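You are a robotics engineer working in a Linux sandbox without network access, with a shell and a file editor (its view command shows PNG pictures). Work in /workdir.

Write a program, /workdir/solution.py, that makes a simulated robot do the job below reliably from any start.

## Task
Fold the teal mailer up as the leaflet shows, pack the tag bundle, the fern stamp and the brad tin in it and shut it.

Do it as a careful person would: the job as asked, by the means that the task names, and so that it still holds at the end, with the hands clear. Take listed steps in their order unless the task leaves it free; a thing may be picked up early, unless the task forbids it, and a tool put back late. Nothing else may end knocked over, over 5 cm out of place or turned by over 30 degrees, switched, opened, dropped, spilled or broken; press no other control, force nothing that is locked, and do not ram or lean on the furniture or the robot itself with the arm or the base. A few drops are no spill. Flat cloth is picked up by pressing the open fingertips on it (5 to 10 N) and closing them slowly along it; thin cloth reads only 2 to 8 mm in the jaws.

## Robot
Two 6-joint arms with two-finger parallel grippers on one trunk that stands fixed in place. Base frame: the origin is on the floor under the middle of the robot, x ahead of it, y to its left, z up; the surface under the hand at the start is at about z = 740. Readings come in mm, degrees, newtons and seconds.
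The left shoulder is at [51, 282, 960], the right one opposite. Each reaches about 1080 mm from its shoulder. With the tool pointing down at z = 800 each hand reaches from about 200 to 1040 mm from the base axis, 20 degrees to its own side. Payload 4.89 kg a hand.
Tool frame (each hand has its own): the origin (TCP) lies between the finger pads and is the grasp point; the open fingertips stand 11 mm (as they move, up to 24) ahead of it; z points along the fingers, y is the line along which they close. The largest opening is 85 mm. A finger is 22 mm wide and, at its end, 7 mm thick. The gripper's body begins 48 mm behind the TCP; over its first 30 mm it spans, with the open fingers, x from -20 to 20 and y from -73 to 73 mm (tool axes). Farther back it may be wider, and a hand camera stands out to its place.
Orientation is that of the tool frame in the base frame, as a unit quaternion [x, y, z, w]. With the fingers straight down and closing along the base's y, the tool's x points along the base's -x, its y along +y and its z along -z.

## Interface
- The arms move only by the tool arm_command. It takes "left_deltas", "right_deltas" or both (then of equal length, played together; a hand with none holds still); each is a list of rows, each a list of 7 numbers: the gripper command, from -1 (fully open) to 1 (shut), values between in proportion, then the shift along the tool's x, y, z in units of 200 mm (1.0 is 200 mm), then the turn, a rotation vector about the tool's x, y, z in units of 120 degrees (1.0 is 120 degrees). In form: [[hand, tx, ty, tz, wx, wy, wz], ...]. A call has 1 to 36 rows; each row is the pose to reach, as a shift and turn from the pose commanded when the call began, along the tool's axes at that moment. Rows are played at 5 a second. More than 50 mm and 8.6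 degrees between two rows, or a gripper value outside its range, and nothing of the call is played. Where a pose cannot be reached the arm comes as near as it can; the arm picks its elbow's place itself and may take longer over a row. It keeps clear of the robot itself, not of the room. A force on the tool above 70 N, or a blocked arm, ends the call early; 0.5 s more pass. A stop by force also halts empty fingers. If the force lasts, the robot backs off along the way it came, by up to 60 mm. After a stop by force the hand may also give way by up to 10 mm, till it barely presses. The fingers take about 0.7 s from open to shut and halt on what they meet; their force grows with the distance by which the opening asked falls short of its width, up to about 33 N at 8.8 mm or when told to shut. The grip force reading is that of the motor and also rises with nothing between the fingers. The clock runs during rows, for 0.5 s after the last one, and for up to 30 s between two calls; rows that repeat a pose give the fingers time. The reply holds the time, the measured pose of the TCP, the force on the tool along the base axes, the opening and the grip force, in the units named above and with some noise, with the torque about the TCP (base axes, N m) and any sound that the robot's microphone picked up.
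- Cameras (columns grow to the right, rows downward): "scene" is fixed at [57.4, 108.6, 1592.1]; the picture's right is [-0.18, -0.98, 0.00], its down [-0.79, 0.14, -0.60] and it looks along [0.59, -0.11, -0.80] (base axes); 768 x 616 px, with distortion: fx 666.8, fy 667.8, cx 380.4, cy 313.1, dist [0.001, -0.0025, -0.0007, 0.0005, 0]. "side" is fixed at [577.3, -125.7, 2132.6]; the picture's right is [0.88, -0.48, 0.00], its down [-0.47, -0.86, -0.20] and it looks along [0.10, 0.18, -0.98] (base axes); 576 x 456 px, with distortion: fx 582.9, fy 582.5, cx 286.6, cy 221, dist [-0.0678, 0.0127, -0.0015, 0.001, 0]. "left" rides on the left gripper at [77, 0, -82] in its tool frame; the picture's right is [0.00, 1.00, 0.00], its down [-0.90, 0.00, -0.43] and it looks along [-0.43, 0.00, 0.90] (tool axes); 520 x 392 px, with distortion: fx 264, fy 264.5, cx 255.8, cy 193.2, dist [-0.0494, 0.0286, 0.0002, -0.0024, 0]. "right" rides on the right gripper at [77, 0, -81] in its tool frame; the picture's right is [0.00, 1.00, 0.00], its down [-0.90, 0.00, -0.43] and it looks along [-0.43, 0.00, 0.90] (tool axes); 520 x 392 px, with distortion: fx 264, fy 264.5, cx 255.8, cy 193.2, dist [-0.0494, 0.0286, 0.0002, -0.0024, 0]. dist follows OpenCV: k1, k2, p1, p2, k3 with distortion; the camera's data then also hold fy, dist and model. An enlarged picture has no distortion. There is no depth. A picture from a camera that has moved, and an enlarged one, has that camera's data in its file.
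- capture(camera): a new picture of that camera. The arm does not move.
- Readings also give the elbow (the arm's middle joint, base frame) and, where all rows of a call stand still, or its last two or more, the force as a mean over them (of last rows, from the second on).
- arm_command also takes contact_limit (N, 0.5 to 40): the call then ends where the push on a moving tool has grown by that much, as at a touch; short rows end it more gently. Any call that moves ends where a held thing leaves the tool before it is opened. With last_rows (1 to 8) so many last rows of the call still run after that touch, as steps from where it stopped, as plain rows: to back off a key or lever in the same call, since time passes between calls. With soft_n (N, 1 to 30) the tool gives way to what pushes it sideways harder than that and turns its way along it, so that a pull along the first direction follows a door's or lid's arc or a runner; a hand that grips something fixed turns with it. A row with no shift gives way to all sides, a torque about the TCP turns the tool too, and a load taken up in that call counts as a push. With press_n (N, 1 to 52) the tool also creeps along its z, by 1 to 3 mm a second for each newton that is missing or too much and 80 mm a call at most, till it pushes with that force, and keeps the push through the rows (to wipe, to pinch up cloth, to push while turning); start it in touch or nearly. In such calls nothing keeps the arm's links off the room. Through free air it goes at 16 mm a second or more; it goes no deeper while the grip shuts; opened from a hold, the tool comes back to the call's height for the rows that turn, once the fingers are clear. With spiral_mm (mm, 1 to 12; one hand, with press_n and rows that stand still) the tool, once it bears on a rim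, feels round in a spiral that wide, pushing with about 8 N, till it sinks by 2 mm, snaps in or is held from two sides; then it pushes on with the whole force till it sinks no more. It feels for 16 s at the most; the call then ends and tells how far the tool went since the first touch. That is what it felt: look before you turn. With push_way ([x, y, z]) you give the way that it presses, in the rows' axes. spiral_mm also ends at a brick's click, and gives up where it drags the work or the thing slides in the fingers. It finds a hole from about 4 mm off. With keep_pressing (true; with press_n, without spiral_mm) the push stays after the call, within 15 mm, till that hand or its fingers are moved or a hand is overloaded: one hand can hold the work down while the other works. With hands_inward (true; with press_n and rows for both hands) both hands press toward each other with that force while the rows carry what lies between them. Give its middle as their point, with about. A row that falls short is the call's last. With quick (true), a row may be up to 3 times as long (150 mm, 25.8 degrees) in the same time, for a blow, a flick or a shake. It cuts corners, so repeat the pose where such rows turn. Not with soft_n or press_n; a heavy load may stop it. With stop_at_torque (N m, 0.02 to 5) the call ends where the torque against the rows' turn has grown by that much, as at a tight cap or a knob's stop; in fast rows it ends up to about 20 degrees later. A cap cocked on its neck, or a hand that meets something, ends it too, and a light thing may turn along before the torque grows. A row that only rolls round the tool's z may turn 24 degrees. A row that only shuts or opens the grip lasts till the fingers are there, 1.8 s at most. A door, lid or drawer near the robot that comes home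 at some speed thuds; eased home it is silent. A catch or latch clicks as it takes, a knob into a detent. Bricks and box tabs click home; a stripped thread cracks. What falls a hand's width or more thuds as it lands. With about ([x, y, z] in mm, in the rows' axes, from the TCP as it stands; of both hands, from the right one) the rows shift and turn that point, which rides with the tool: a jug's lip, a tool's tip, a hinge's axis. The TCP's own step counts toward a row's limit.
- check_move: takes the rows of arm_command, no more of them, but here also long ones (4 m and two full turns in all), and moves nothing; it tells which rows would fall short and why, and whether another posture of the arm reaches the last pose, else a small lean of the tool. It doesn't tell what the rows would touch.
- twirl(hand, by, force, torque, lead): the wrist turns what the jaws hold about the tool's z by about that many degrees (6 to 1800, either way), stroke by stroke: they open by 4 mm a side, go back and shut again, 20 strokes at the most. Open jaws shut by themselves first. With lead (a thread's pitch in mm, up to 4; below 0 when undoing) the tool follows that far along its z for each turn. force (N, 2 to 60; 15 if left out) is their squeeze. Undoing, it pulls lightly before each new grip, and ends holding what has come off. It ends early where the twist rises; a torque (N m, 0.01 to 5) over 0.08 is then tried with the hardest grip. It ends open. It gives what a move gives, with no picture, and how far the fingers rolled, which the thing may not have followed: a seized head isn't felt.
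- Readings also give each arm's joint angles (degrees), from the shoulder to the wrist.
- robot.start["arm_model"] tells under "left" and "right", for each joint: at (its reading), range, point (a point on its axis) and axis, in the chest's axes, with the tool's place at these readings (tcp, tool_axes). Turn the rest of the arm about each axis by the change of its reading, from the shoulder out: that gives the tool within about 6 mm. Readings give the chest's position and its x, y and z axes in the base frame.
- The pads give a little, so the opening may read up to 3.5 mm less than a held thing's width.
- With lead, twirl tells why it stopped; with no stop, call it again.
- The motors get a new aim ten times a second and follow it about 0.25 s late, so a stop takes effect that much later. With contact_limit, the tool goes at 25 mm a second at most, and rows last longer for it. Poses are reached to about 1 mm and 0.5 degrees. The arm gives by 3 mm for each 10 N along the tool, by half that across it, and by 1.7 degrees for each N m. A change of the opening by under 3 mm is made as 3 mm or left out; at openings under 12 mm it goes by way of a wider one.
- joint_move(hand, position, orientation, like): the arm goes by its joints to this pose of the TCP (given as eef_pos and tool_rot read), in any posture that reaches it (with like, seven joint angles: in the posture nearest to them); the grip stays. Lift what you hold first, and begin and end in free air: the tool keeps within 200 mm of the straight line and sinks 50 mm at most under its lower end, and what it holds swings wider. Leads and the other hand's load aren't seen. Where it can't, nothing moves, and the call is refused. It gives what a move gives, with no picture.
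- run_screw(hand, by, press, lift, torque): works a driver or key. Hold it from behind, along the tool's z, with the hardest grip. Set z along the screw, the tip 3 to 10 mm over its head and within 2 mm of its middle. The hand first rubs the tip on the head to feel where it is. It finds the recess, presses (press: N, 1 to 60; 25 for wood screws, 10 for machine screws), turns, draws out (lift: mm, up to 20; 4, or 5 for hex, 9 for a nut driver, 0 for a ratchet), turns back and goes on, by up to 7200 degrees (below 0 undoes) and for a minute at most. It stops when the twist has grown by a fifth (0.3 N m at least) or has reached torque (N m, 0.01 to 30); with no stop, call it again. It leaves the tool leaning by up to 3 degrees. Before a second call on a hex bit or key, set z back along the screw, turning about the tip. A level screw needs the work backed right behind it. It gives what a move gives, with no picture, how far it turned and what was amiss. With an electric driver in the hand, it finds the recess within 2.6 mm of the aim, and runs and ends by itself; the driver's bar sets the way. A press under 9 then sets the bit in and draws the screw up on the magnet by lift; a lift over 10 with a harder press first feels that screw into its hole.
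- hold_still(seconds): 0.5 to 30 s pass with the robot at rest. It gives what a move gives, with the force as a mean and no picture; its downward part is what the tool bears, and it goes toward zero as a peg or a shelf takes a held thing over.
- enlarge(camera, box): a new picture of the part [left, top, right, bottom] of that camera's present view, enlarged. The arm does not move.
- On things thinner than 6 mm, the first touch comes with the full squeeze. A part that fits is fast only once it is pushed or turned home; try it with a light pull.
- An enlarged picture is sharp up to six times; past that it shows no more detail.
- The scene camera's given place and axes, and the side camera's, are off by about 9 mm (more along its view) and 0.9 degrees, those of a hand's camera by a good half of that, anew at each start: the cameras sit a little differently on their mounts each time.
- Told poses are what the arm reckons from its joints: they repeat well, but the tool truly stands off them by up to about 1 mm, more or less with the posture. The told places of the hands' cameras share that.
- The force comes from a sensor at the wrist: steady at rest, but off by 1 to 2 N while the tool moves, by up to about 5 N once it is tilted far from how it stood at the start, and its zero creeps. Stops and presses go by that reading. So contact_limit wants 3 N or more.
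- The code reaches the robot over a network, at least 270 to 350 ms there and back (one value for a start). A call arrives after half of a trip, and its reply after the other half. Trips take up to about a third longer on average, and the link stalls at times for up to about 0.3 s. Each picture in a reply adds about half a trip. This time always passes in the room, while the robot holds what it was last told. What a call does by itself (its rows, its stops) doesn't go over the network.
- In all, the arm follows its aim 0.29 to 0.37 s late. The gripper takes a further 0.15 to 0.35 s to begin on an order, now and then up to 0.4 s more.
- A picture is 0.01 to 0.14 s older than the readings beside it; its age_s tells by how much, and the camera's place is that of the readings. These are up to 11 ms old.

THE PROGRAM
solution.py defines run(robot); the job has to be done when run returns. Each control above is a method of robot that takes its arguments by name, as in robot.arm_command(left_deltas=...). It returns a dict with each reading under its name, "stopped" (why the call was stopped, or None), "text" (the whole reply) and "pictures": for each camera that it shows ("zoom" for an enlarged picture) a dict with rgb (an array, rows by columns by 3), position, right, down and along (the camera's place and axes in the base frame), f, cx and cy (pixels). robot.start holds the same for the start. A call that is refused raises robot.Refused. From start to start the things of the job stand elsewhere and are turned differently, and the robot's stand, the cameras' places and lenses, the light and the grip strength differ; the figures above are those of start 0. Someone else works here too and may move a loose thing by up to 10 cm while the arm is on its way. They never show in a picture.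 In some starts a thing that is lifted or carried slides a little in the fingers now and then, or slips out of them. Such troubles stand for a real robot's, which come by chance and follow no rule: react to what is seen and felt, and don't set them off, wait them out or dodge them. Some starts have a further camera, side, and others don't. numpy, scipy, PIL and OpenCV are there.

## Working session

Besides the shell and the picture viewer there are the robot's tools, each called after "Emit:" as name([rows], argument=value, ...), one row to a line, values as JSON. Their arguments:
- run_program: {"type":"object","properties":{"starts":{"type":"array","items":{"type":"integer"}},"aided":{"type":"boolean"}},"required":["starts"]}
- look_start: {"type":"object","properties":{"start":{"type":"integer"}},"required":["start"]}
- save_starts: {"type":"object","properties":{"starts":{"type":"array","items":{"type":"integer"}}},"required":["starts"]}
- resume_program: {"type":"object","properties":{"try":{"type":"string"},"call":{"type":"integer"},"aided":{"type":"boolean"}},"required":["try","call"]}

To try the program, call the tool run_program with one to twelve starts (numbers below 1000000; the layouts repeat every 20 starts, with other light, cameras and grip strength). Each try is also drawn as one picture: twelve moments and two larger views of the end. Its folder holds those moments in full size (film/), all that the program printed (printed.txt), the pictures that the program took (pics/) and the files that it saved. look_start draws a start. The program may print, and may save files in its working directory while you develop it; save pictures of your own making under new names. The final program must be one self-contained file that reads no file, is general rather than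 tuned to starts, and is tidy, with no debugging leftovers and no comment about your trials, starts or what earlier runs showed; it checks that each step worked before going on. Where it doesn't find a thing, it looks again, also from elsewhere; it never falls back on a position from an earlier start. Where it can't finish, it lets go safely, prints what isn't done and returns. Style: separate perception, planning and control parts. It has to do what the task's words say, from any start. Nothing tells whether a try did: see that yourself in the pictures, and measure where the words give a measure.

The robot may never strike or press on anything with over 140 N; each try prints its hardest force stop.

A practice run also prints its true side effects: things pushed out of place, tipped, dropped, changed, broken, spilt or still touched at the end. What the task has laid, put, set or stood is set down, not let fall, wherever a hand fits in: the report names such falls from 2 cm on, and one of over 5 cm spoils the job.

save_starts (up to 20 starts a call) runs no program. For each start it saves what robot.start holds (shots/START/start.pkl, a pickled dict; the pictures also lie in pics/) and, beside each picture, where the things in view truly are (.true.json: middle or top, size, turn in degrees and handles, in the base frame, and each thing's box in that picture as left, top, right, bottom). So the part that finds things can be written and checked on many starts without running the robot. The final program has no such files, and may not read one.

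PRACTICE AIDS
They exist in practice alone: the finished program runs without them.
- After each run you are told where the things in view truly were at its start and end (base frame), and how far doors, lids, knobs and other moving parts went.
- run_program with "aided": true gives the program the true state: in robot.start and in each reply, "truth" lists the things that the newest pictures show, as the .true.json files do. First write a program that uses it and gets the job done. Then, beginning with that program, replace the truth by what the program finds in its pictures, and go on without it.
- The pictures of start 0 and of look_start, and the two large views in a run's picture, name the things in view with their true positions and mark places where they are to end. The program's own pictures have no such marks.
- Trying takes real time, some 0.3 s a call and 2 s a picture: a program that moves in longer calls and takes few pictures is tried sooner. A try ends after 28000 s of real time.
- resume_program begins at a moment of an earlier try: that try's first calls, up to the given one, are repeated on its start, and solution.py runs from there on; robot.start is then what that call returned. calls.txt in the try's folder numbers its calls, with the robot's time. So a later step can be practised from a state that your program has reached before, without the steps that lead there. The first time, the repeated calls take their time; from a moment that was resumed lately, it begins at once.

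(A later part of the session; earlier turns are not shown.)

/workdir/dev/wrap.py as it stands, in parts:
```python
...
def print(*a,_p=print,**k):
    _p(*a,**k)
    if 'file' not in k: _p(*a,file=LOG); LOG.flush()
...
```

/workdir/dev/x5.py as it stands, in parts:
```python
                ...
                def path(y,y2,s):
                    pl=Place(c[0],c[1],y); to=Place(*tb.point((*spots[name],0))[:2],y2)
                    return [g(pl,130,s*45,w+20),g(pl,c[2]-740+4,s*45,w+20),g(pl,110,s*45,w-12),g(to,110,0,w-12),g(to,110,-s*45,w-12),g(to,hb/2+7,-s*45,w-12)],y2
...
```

```bash
cd /workdir && md5sum solution.py && wc -l solution.py && ls runs | tail -15 && ls runs/100_start31414 runs/100_start31414/film && ls runs/100_start31414/pics | tail -20 && cat runs/100_start12859/printed.txt | tail -40
```

```text
a4a93006e9d9342859b026fb0b6140e2  solution.py
2390 solution.py
098_start152
098_start153
099_start144
100_start12859
100_start19347
100_start27195
100_start31414
100_start37906
100_start45681
100_start50563
100_start58236
100_start66378
100_start73120
100_start88224
100_start90417
runs/100_start31414:
calls.txt
film
film.png
pics
printed.txt
solution.py

runs/100_start31414/film:
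00_0s.png
01_169s.png
02_383s.png
03_580s.png
04_759s.png
05_933s.png
06_1230s.png
07_1376s.png
08_1461s.png
09_1525s.png
10_1640s.png
11_1744s.png
673_scene.json
673_scene.png
674_side.json
674_side.png
677_left.json
677_left.png
678_right.json
678_right.png
679_scene.json
679_scene.png
680_side.json
680_side.png
709_left.json
709_left.png
710_right.json
710_right.png
711_scene.json
711_scene.png
712_side.json
712_side.png
trouble with 'pack the fern stamp': stopped in row 5 (right hand): the held thing left the tool; the commanded pose is now the measured one
The mailer is folded, packed and shut.
```

```bash
cd /workdir && python3 - <<'E'
from PIL import Image, ImageDraw
import glob,os
runs=sorted(glob.glob('runs/100_start*'))
for r in runs:
    print(r,[os.path.basename(f) for f in sorted(glob.glob(r+'/film/*'))], Image.open(sorted(glob.glob(r+'/film/*'))[0]).size)
E
```

```text
runs/100_start12859 ['00_0s.png', '01_160s.png', '02_348s.png', '03_670s.png', '04_849s.png', '05_1073s.png', '06_1348s.png', '07_1438s.png', '08_1542s.png', '09_1622s.png', '10_1740s.png', '11_1824s.png'] (640, 400)
runs/100_start19347 ['00_0s.png', '01_143s.png', '02_356s.png', '03_692s.png', '04_840s.png', '05_1080s.png', '06_1318s.png', '07_1421s.png', '08_1539s.png', '09_1684s.png', '10_1774s.png', '11_1881s.png'] (640, 400)
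runs/100_start27195 ['00_0s.png', '01_165s.png', '02_363s.png', '03_653s.png', '04_789s.png', '05_1001s.png', '06_1231s.png', '07_1366s.png', '08_1440s.png', '09_1504s.png', '10_1604s.png', '11_1694s.png'] (640, 400)
runs/100_start31414 ['00_0s.png', '01_169s.png', '02_383s.png', '03_580s.png', '04_759s.png', '05_933s.png', '06_1230s.png', '07_1376s.png', '08_1461s.png', '09_1525s.png', '10_1640s.png', '11_1744s.png'] (640, 400)
runs/100_start37906 ['00_0s.png', '01_135s.png', '02_313s.png', '03_502s.png', '04_733s.png', '05_868s.png', '06_1198s.png', '07_1329s.png', '08_1419s.png', '09_1476s.png', '10_1552s.png', '11_1622s.png'] (640, 400)
runs/100_start45681 ['00_0s.png', '01_183s.png', '02_333s.png', '03_619s.png', '04_757s.png', '05_965s.png', '06_1185s.png', '07_1338s.png', '08_1395s.png', '09_1481s.png', '10_1538s.png', '11_1622s.png'] (640, 400)
runs/100_start50563 ['00_0s.png', '01_170s.png', '02_330s.png', '03_608s.png', '04_756s.png', '05_962s.png', '06_1186s.png', '07_1347s.png', '08_1410s.png', '09_1501s.png', '10_1561s.png', '11_1644s.png'] (640, 400)
runs/100_start58236 ['00_0s.png', '01_165s.png', '02_325s.png', '03_592s.png', '04_771s.png', '05_934s.png', '06_1208s.png', '07_1322s.png', '08_1385s.png', '09_1474s.png', '10_1530s.png', '11_1617s.png'] (640, 400)
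runs/100_start66378 ['00_0s.png', '01_166s.png', '02_304s.png', '03_583s.png', '04_733s.png', '05_940s.png', '06_1168s.png', '07_1324s.png', '08_1381s.png', '09_1470s.png', '10_1529s.png', '11_1614s.png'] (640, 400)
runs/100_start73120 ['00_0s.png', '01_174s.png', '02_350s.png', '03_652s.png', '04_811s.png', '05_1034s.png', '06_1273s.png', '07_1433s.png', '08_1495s.png', '09_1591s.png', '10_1651s.png', '11_1748s.png'] (640, 400)
runs/100_start88224 ['00_0s.png', '01_155s.png', '02_348s.png', '03_653s.png', '04_833s.png', '05_1043s.png', '06_1331s.png', '07_1432s.png', '08_1520s.png', '09_1693s.png', '10_1815s.png', '11_1918s.png'] (640, 400)
runs/100_start90417 ['00_0s.png', '01_178s.png', '02_383s.png', '03_693s.png', '04_805s.png', '05_1063s.png', '06_1294s.png', '07_1454s.png', '08_1564s.png', '09_1642s.png', '10_1742s.png', '11_1854s.png'] (640, 400)
```

View /workdir/runs/100_start12859/film.png

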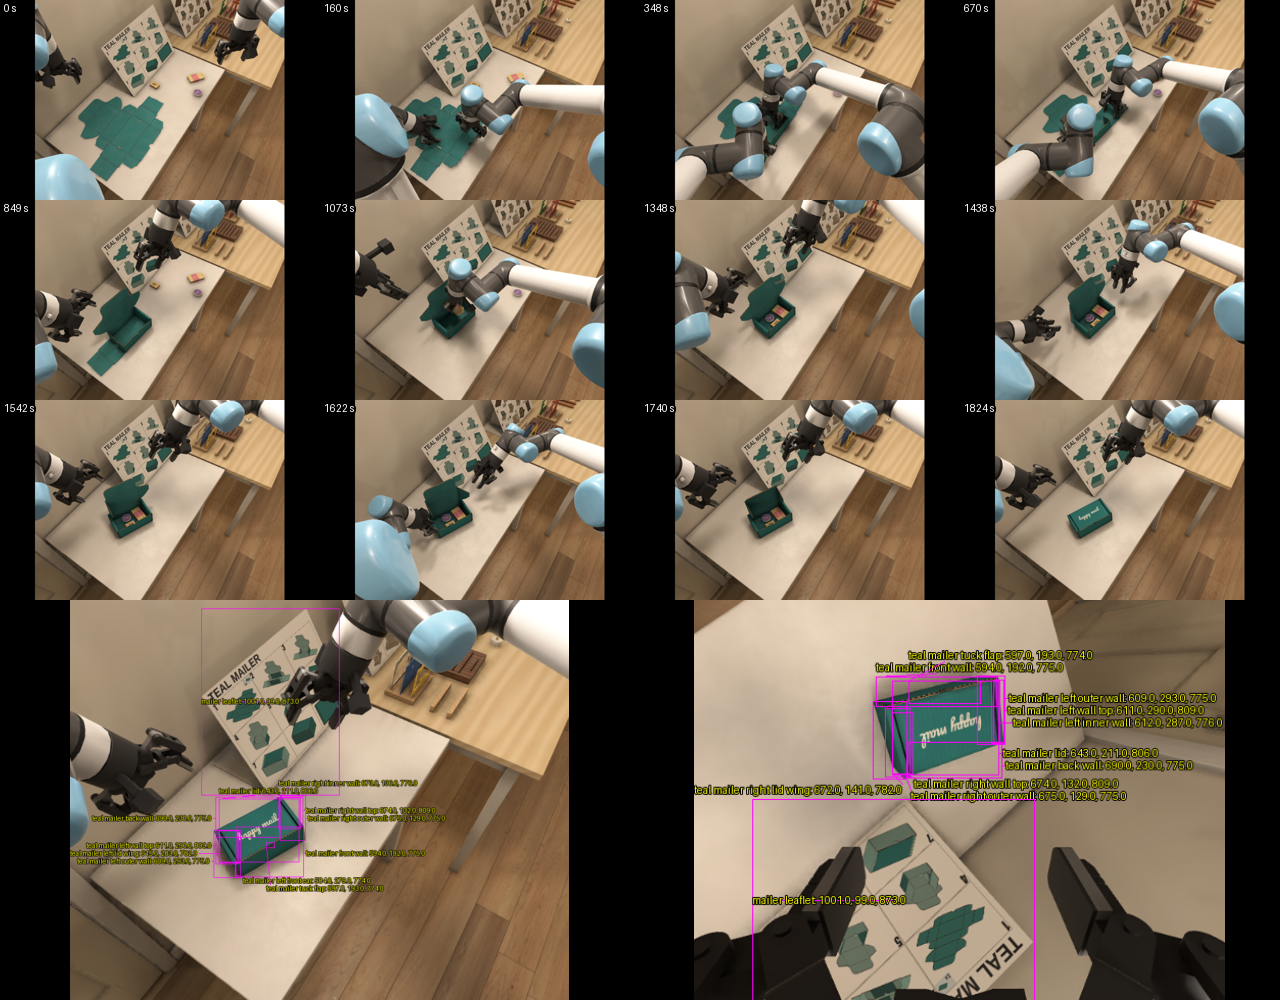

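```bash
cd /workdir && python3 - <<'E'
from PIL import Image, ImageDraw
import glob,os,numpy as np,cv2
runs=sorted(glob.glob('runs/100_start*'))
def centre(im):
    a=np.array(im.convert('RGB'));h=cv2.cvtColor(a,cv2.COLOR_RGB2HSV)
    m=((h[...,0]>65)&(h[...,0]<100)&(h[...,1]>90)&(h[...,2]>25)).astype(np.uint8)
    m=cv2.morphologyEx(m,cv2.MORPH_CLOSE,np.ones((5,5),np.uint8))
    n,l,s,c=cv2.connectedComponentsWithStats(m)
    k=1+np.argmax(s[1:,4]);return c[k]
for part in range(2):
    W=Image.new('RGB',(5*270,6*230))
    for i,r in enumerate(runs[part*6:part*6+6]):
        fs=sorted(glob.glob(r+'/film/*'))
        cx,cy=centre(Image.open(fs[-1]))
        for j,k in enumerate([7,8,9,10,11]):
            im=Image.open(fs[k]).convert('RGB').crop((int(cx-81),int(cy-79),int(cx+81),int(cy+59))).resize((270,230),Image.LANCZOS)
            ImageDraw.Draw(im).text((3,3),r.split('start')[1]+' '+os.path.basename(fs[k]),fill=(255,255,0))
            W.paste(im,(j*270,i*230))
    W.save(f'/tmp/final_check_{part}.png')
E
```

```text
(no output)
```

View /tmp/final_check_0.png

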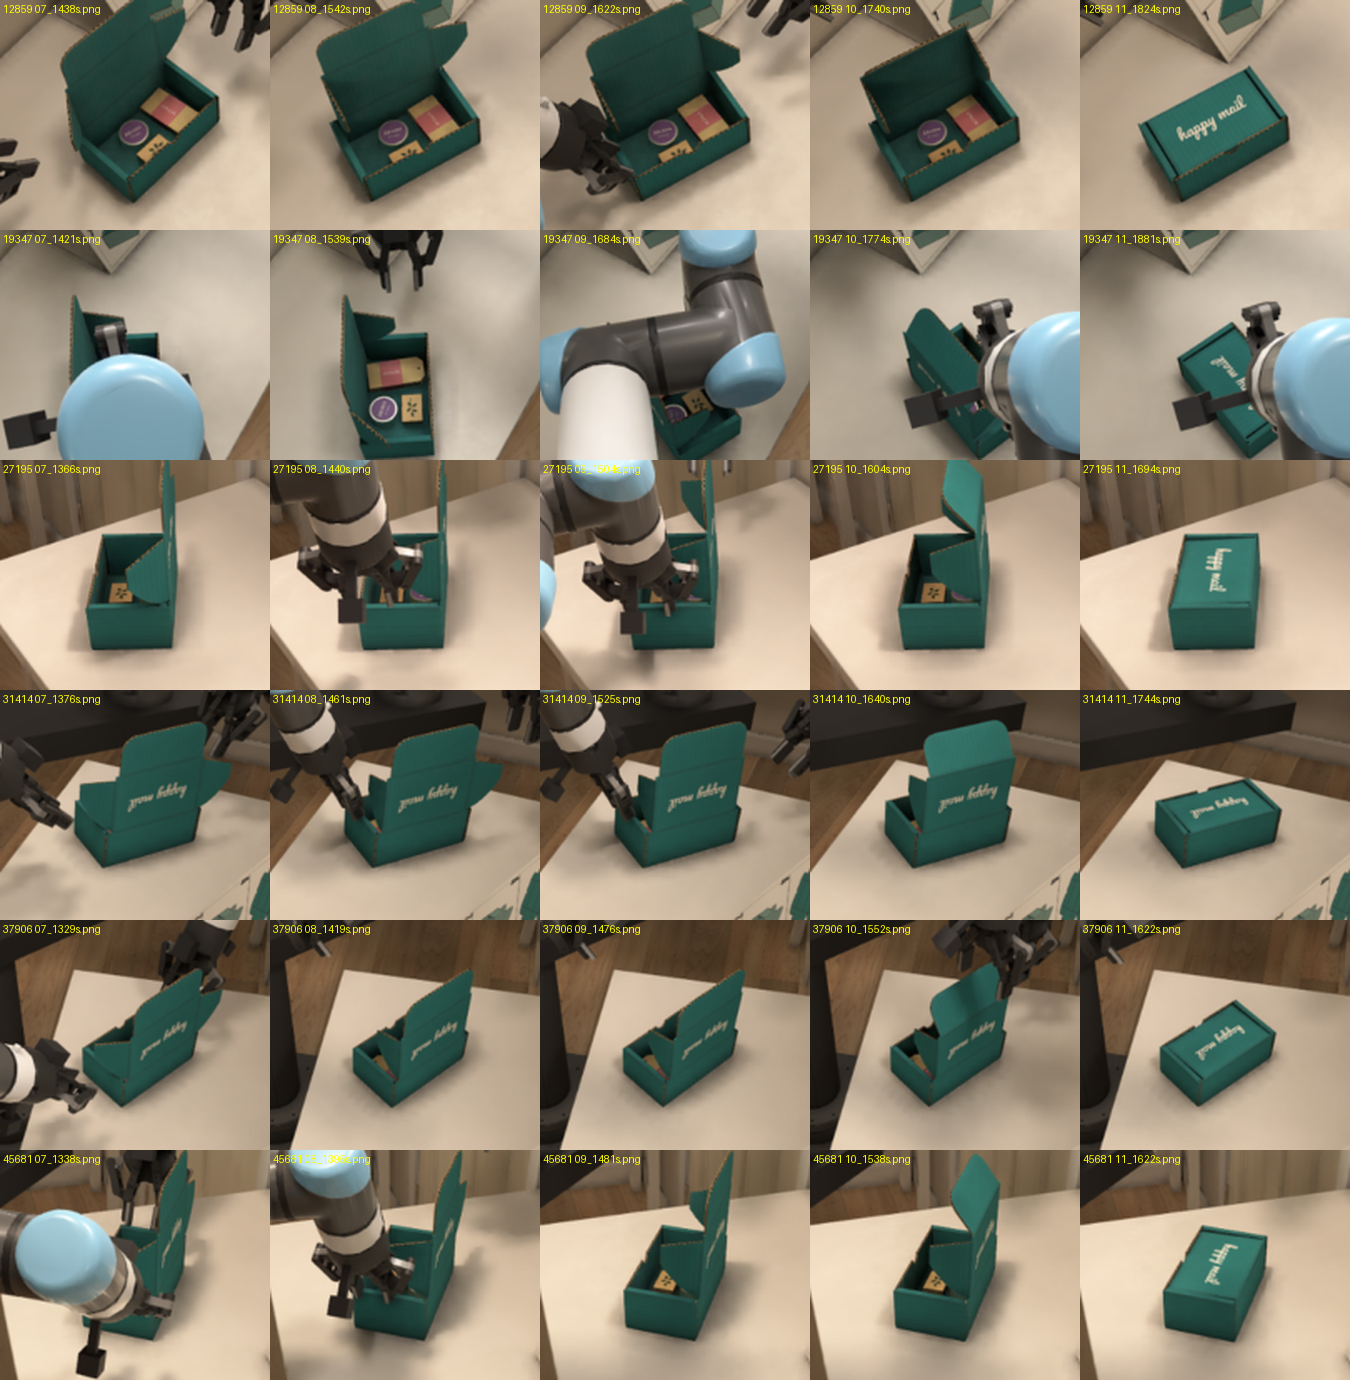

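View /tmp/final_check_1.png

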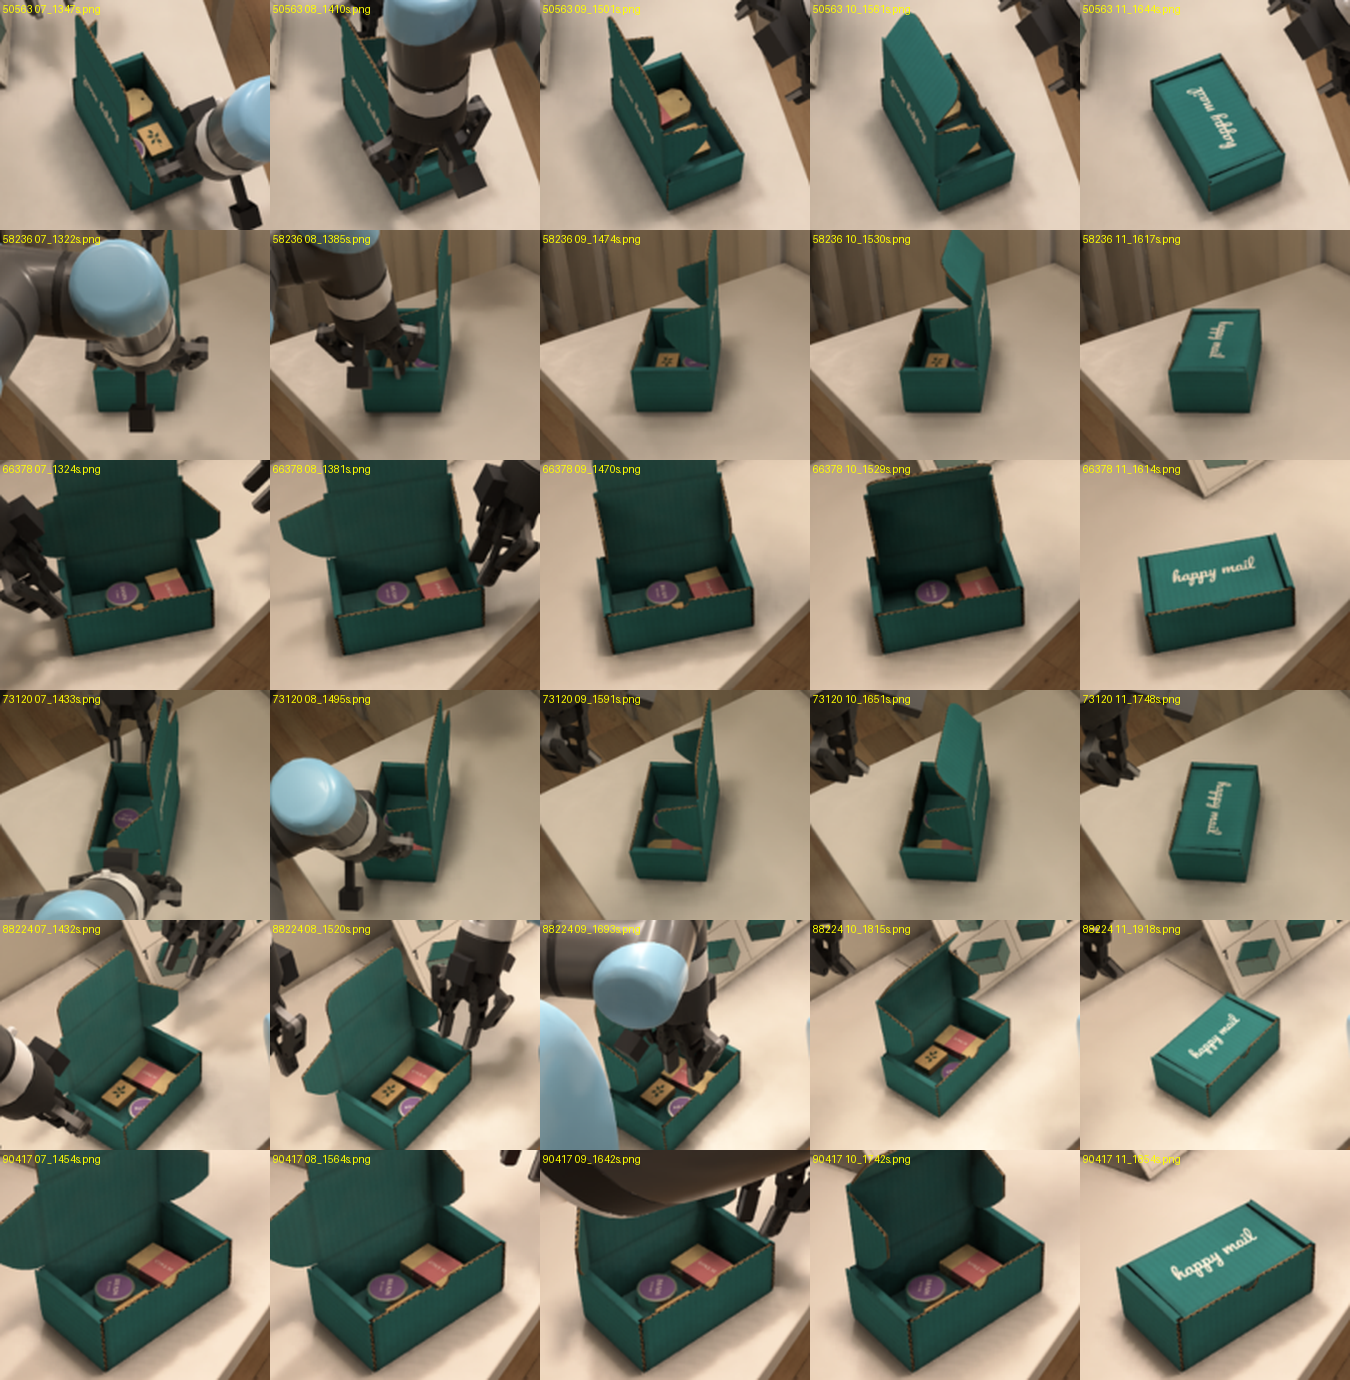

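```bash
cd /workdir && python3 - <<'E'
from PIL import Image, ImageDraw
import glob,os,numpy as np,cv2
runs=sorted(glob.glob('runs/100_start*'))
W=Image.new('RGB',(4*340,3*300))
for i,r in enumerate(runs):
    fs=sorted(glob.glob(r+'/pics/*.png'),key=lambda f:int(os.path.basename(f).split('_')[0]))
    n=len(fs);best=None
    for f in fs[int(n*0.55):]:
        a=np.array(Image.open(f).convert('RGB'));h=cv2.cvtColor(a,cv2.COLOR_RGB2HSV)
        teal=((h[...,0]>65)&(h[...,0]<100)&(h[...,1]>90)&(h[...,2]>15)).astype(np.uint8)
        teal=cv2.morphologyEx(teal,cv2.MORPH_OPEN,np.ones((3,3),np.uint8))
        k,l,s,c=cv2.connectedComponentsWithStats(teal)
        if k<2: continue
        j=1+np.argmax(s[1:,4]);pts=np.argwhere(l==j)[:,::-1].astype(np.int32)
        hull=np.zeros_like(teal);cv2.fillConvexPoly(hull,cv2.convexHull(pts),1);hull=cv2.erode(hull,np.ones((7,7),np.uint8))>0
        purple=(hull&(h[...,0]>125)&(h[...,0]<168)&(h[...,1]>60)&(h[...,2]>40)).sum()
        pink=(hull&((h[...,0]>170)|(h[...,0]<7))&(h[...,1]>90)&(h[...,2]>70)).sum()
        tan=(hull&(h[...,0]>12)&(h[...,0]<25)&(h[...,1]>115)&(h[...,2]>80)).sum()
        sc=min(purple,pink,tan/2)
        if best is None or sc>best[0]: best=(sc,f,s[j])
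    sc,f,s=best
    x,y,w,hh=s[:4];cx,cy=x+w/2,y+hh/2;R=max(w/2,hh/2*340/300)+15
    im=Image.open(f).convert('RGB').crop((int(cx-R),int(cy-R*300/340),int(cx+R),int(cy+R*300/340))).resize((340,300),Image.LANCZOS)
    im=Image.fromarray((255*(np.array(im)/255)**0.75).astype(np.uint8))
    ImageDraw.Draw(im).text((3,3),r.split('start')[1]+' '+os.path.basename(f),fill=(255,255,0))
    W.paste(im,((i%4)*340,(i//4)*300))
W.save('/tmp/final_check_items.png')
E
```

```text
(no output)
```

View /tmp/final_check_items.png

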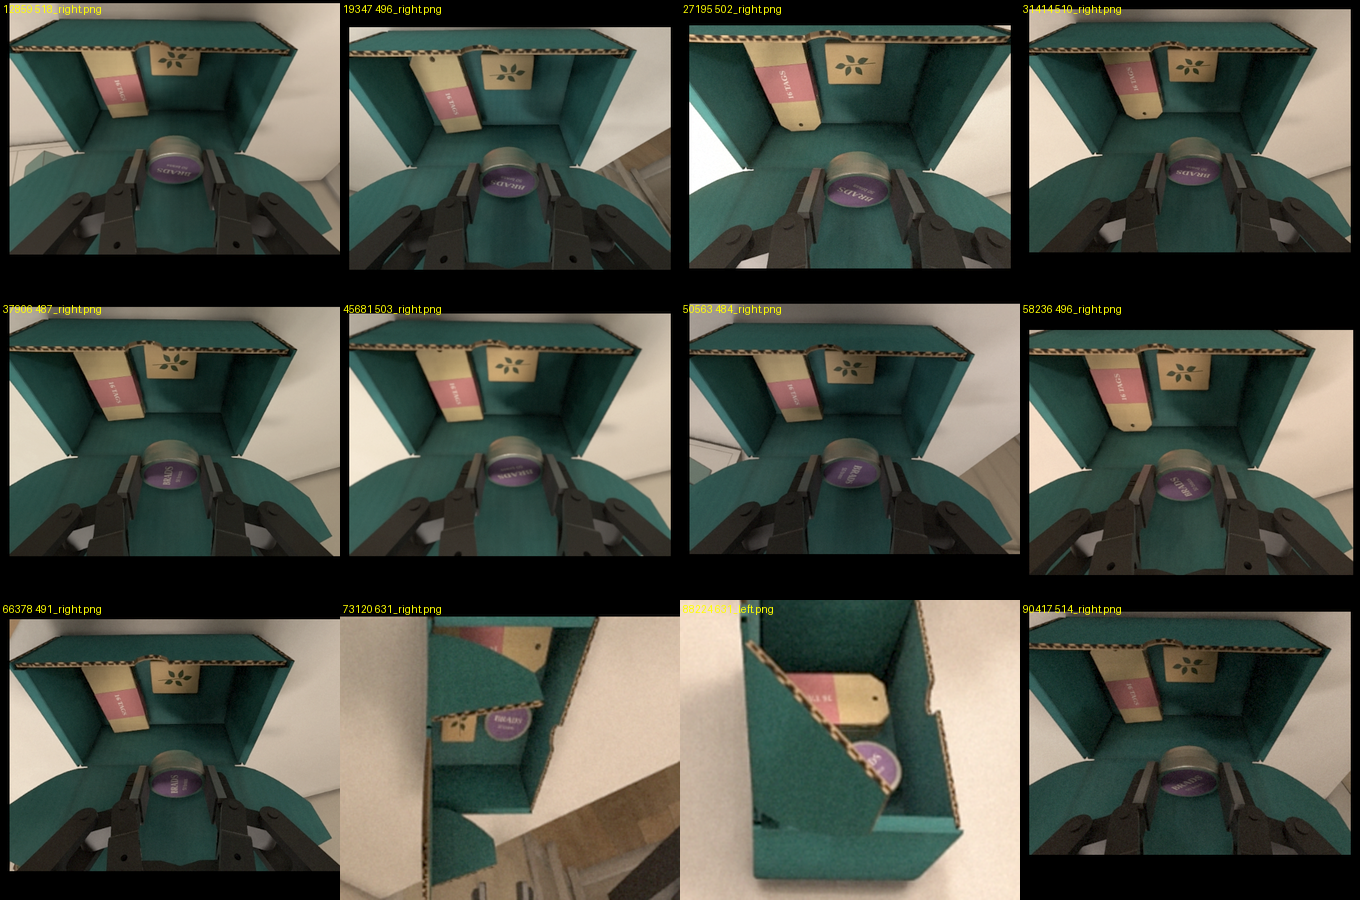

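```bash
cd /workdir && python3 - <<'E'
from PIL import Image, ImageDraw
import glob,os,numpy as np
W=Image.new('RGB',(5*300,3*226))
for i,(s,n0) in enumerate([(31414,510),(37906,487),(45681,503)]):
    fs=sorted(glob.glob(f'runs/100_start{s}/pics/*_right.png'),key=lambda f:int(os.path.basename(f).split('_')[0]))
    fs=[f for f in fs if int(os.path.basename(f).split('_')[0])>n0][:5]
    for j,f in enumerate(fs):
        im=Image.open(f).convert('RGB').resize((300,226),Image.LANCZOS)
        im=Image.fromarray((255*(np.array(im)/255)**0.75).astype(np.uint8))
        ImageDraw.Draw(im).text((3,3),f'{s} '+os.path.basename(f),fill=(255,255,0))
        W.paste(im,(j*300,i*226))
W.save('/tmp/final_check_tin.png')
E
cmp solution.py runs/100_start31414/solution.py && echo same; grep -n "open(\|truth\|pickle" solution.py | head
```

```text
same
```

View /tmp/final_check_tin.png

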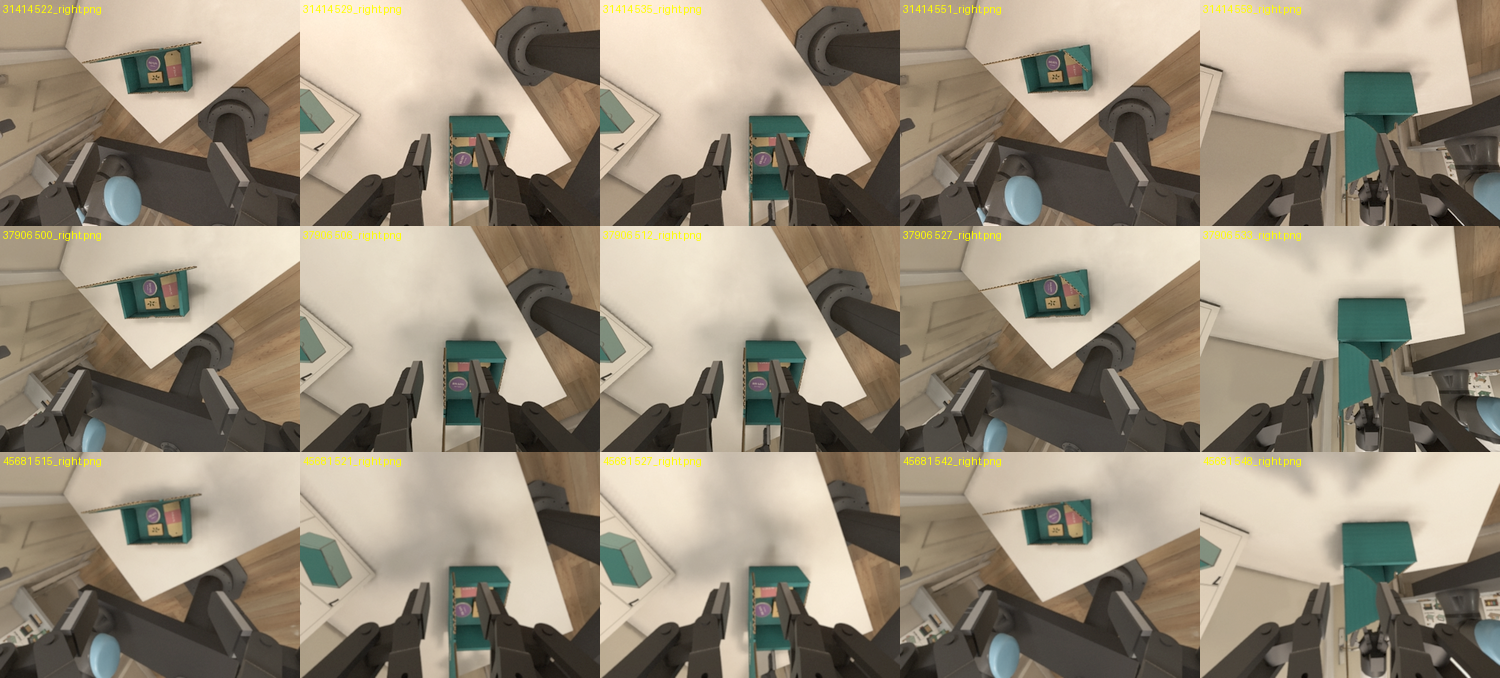

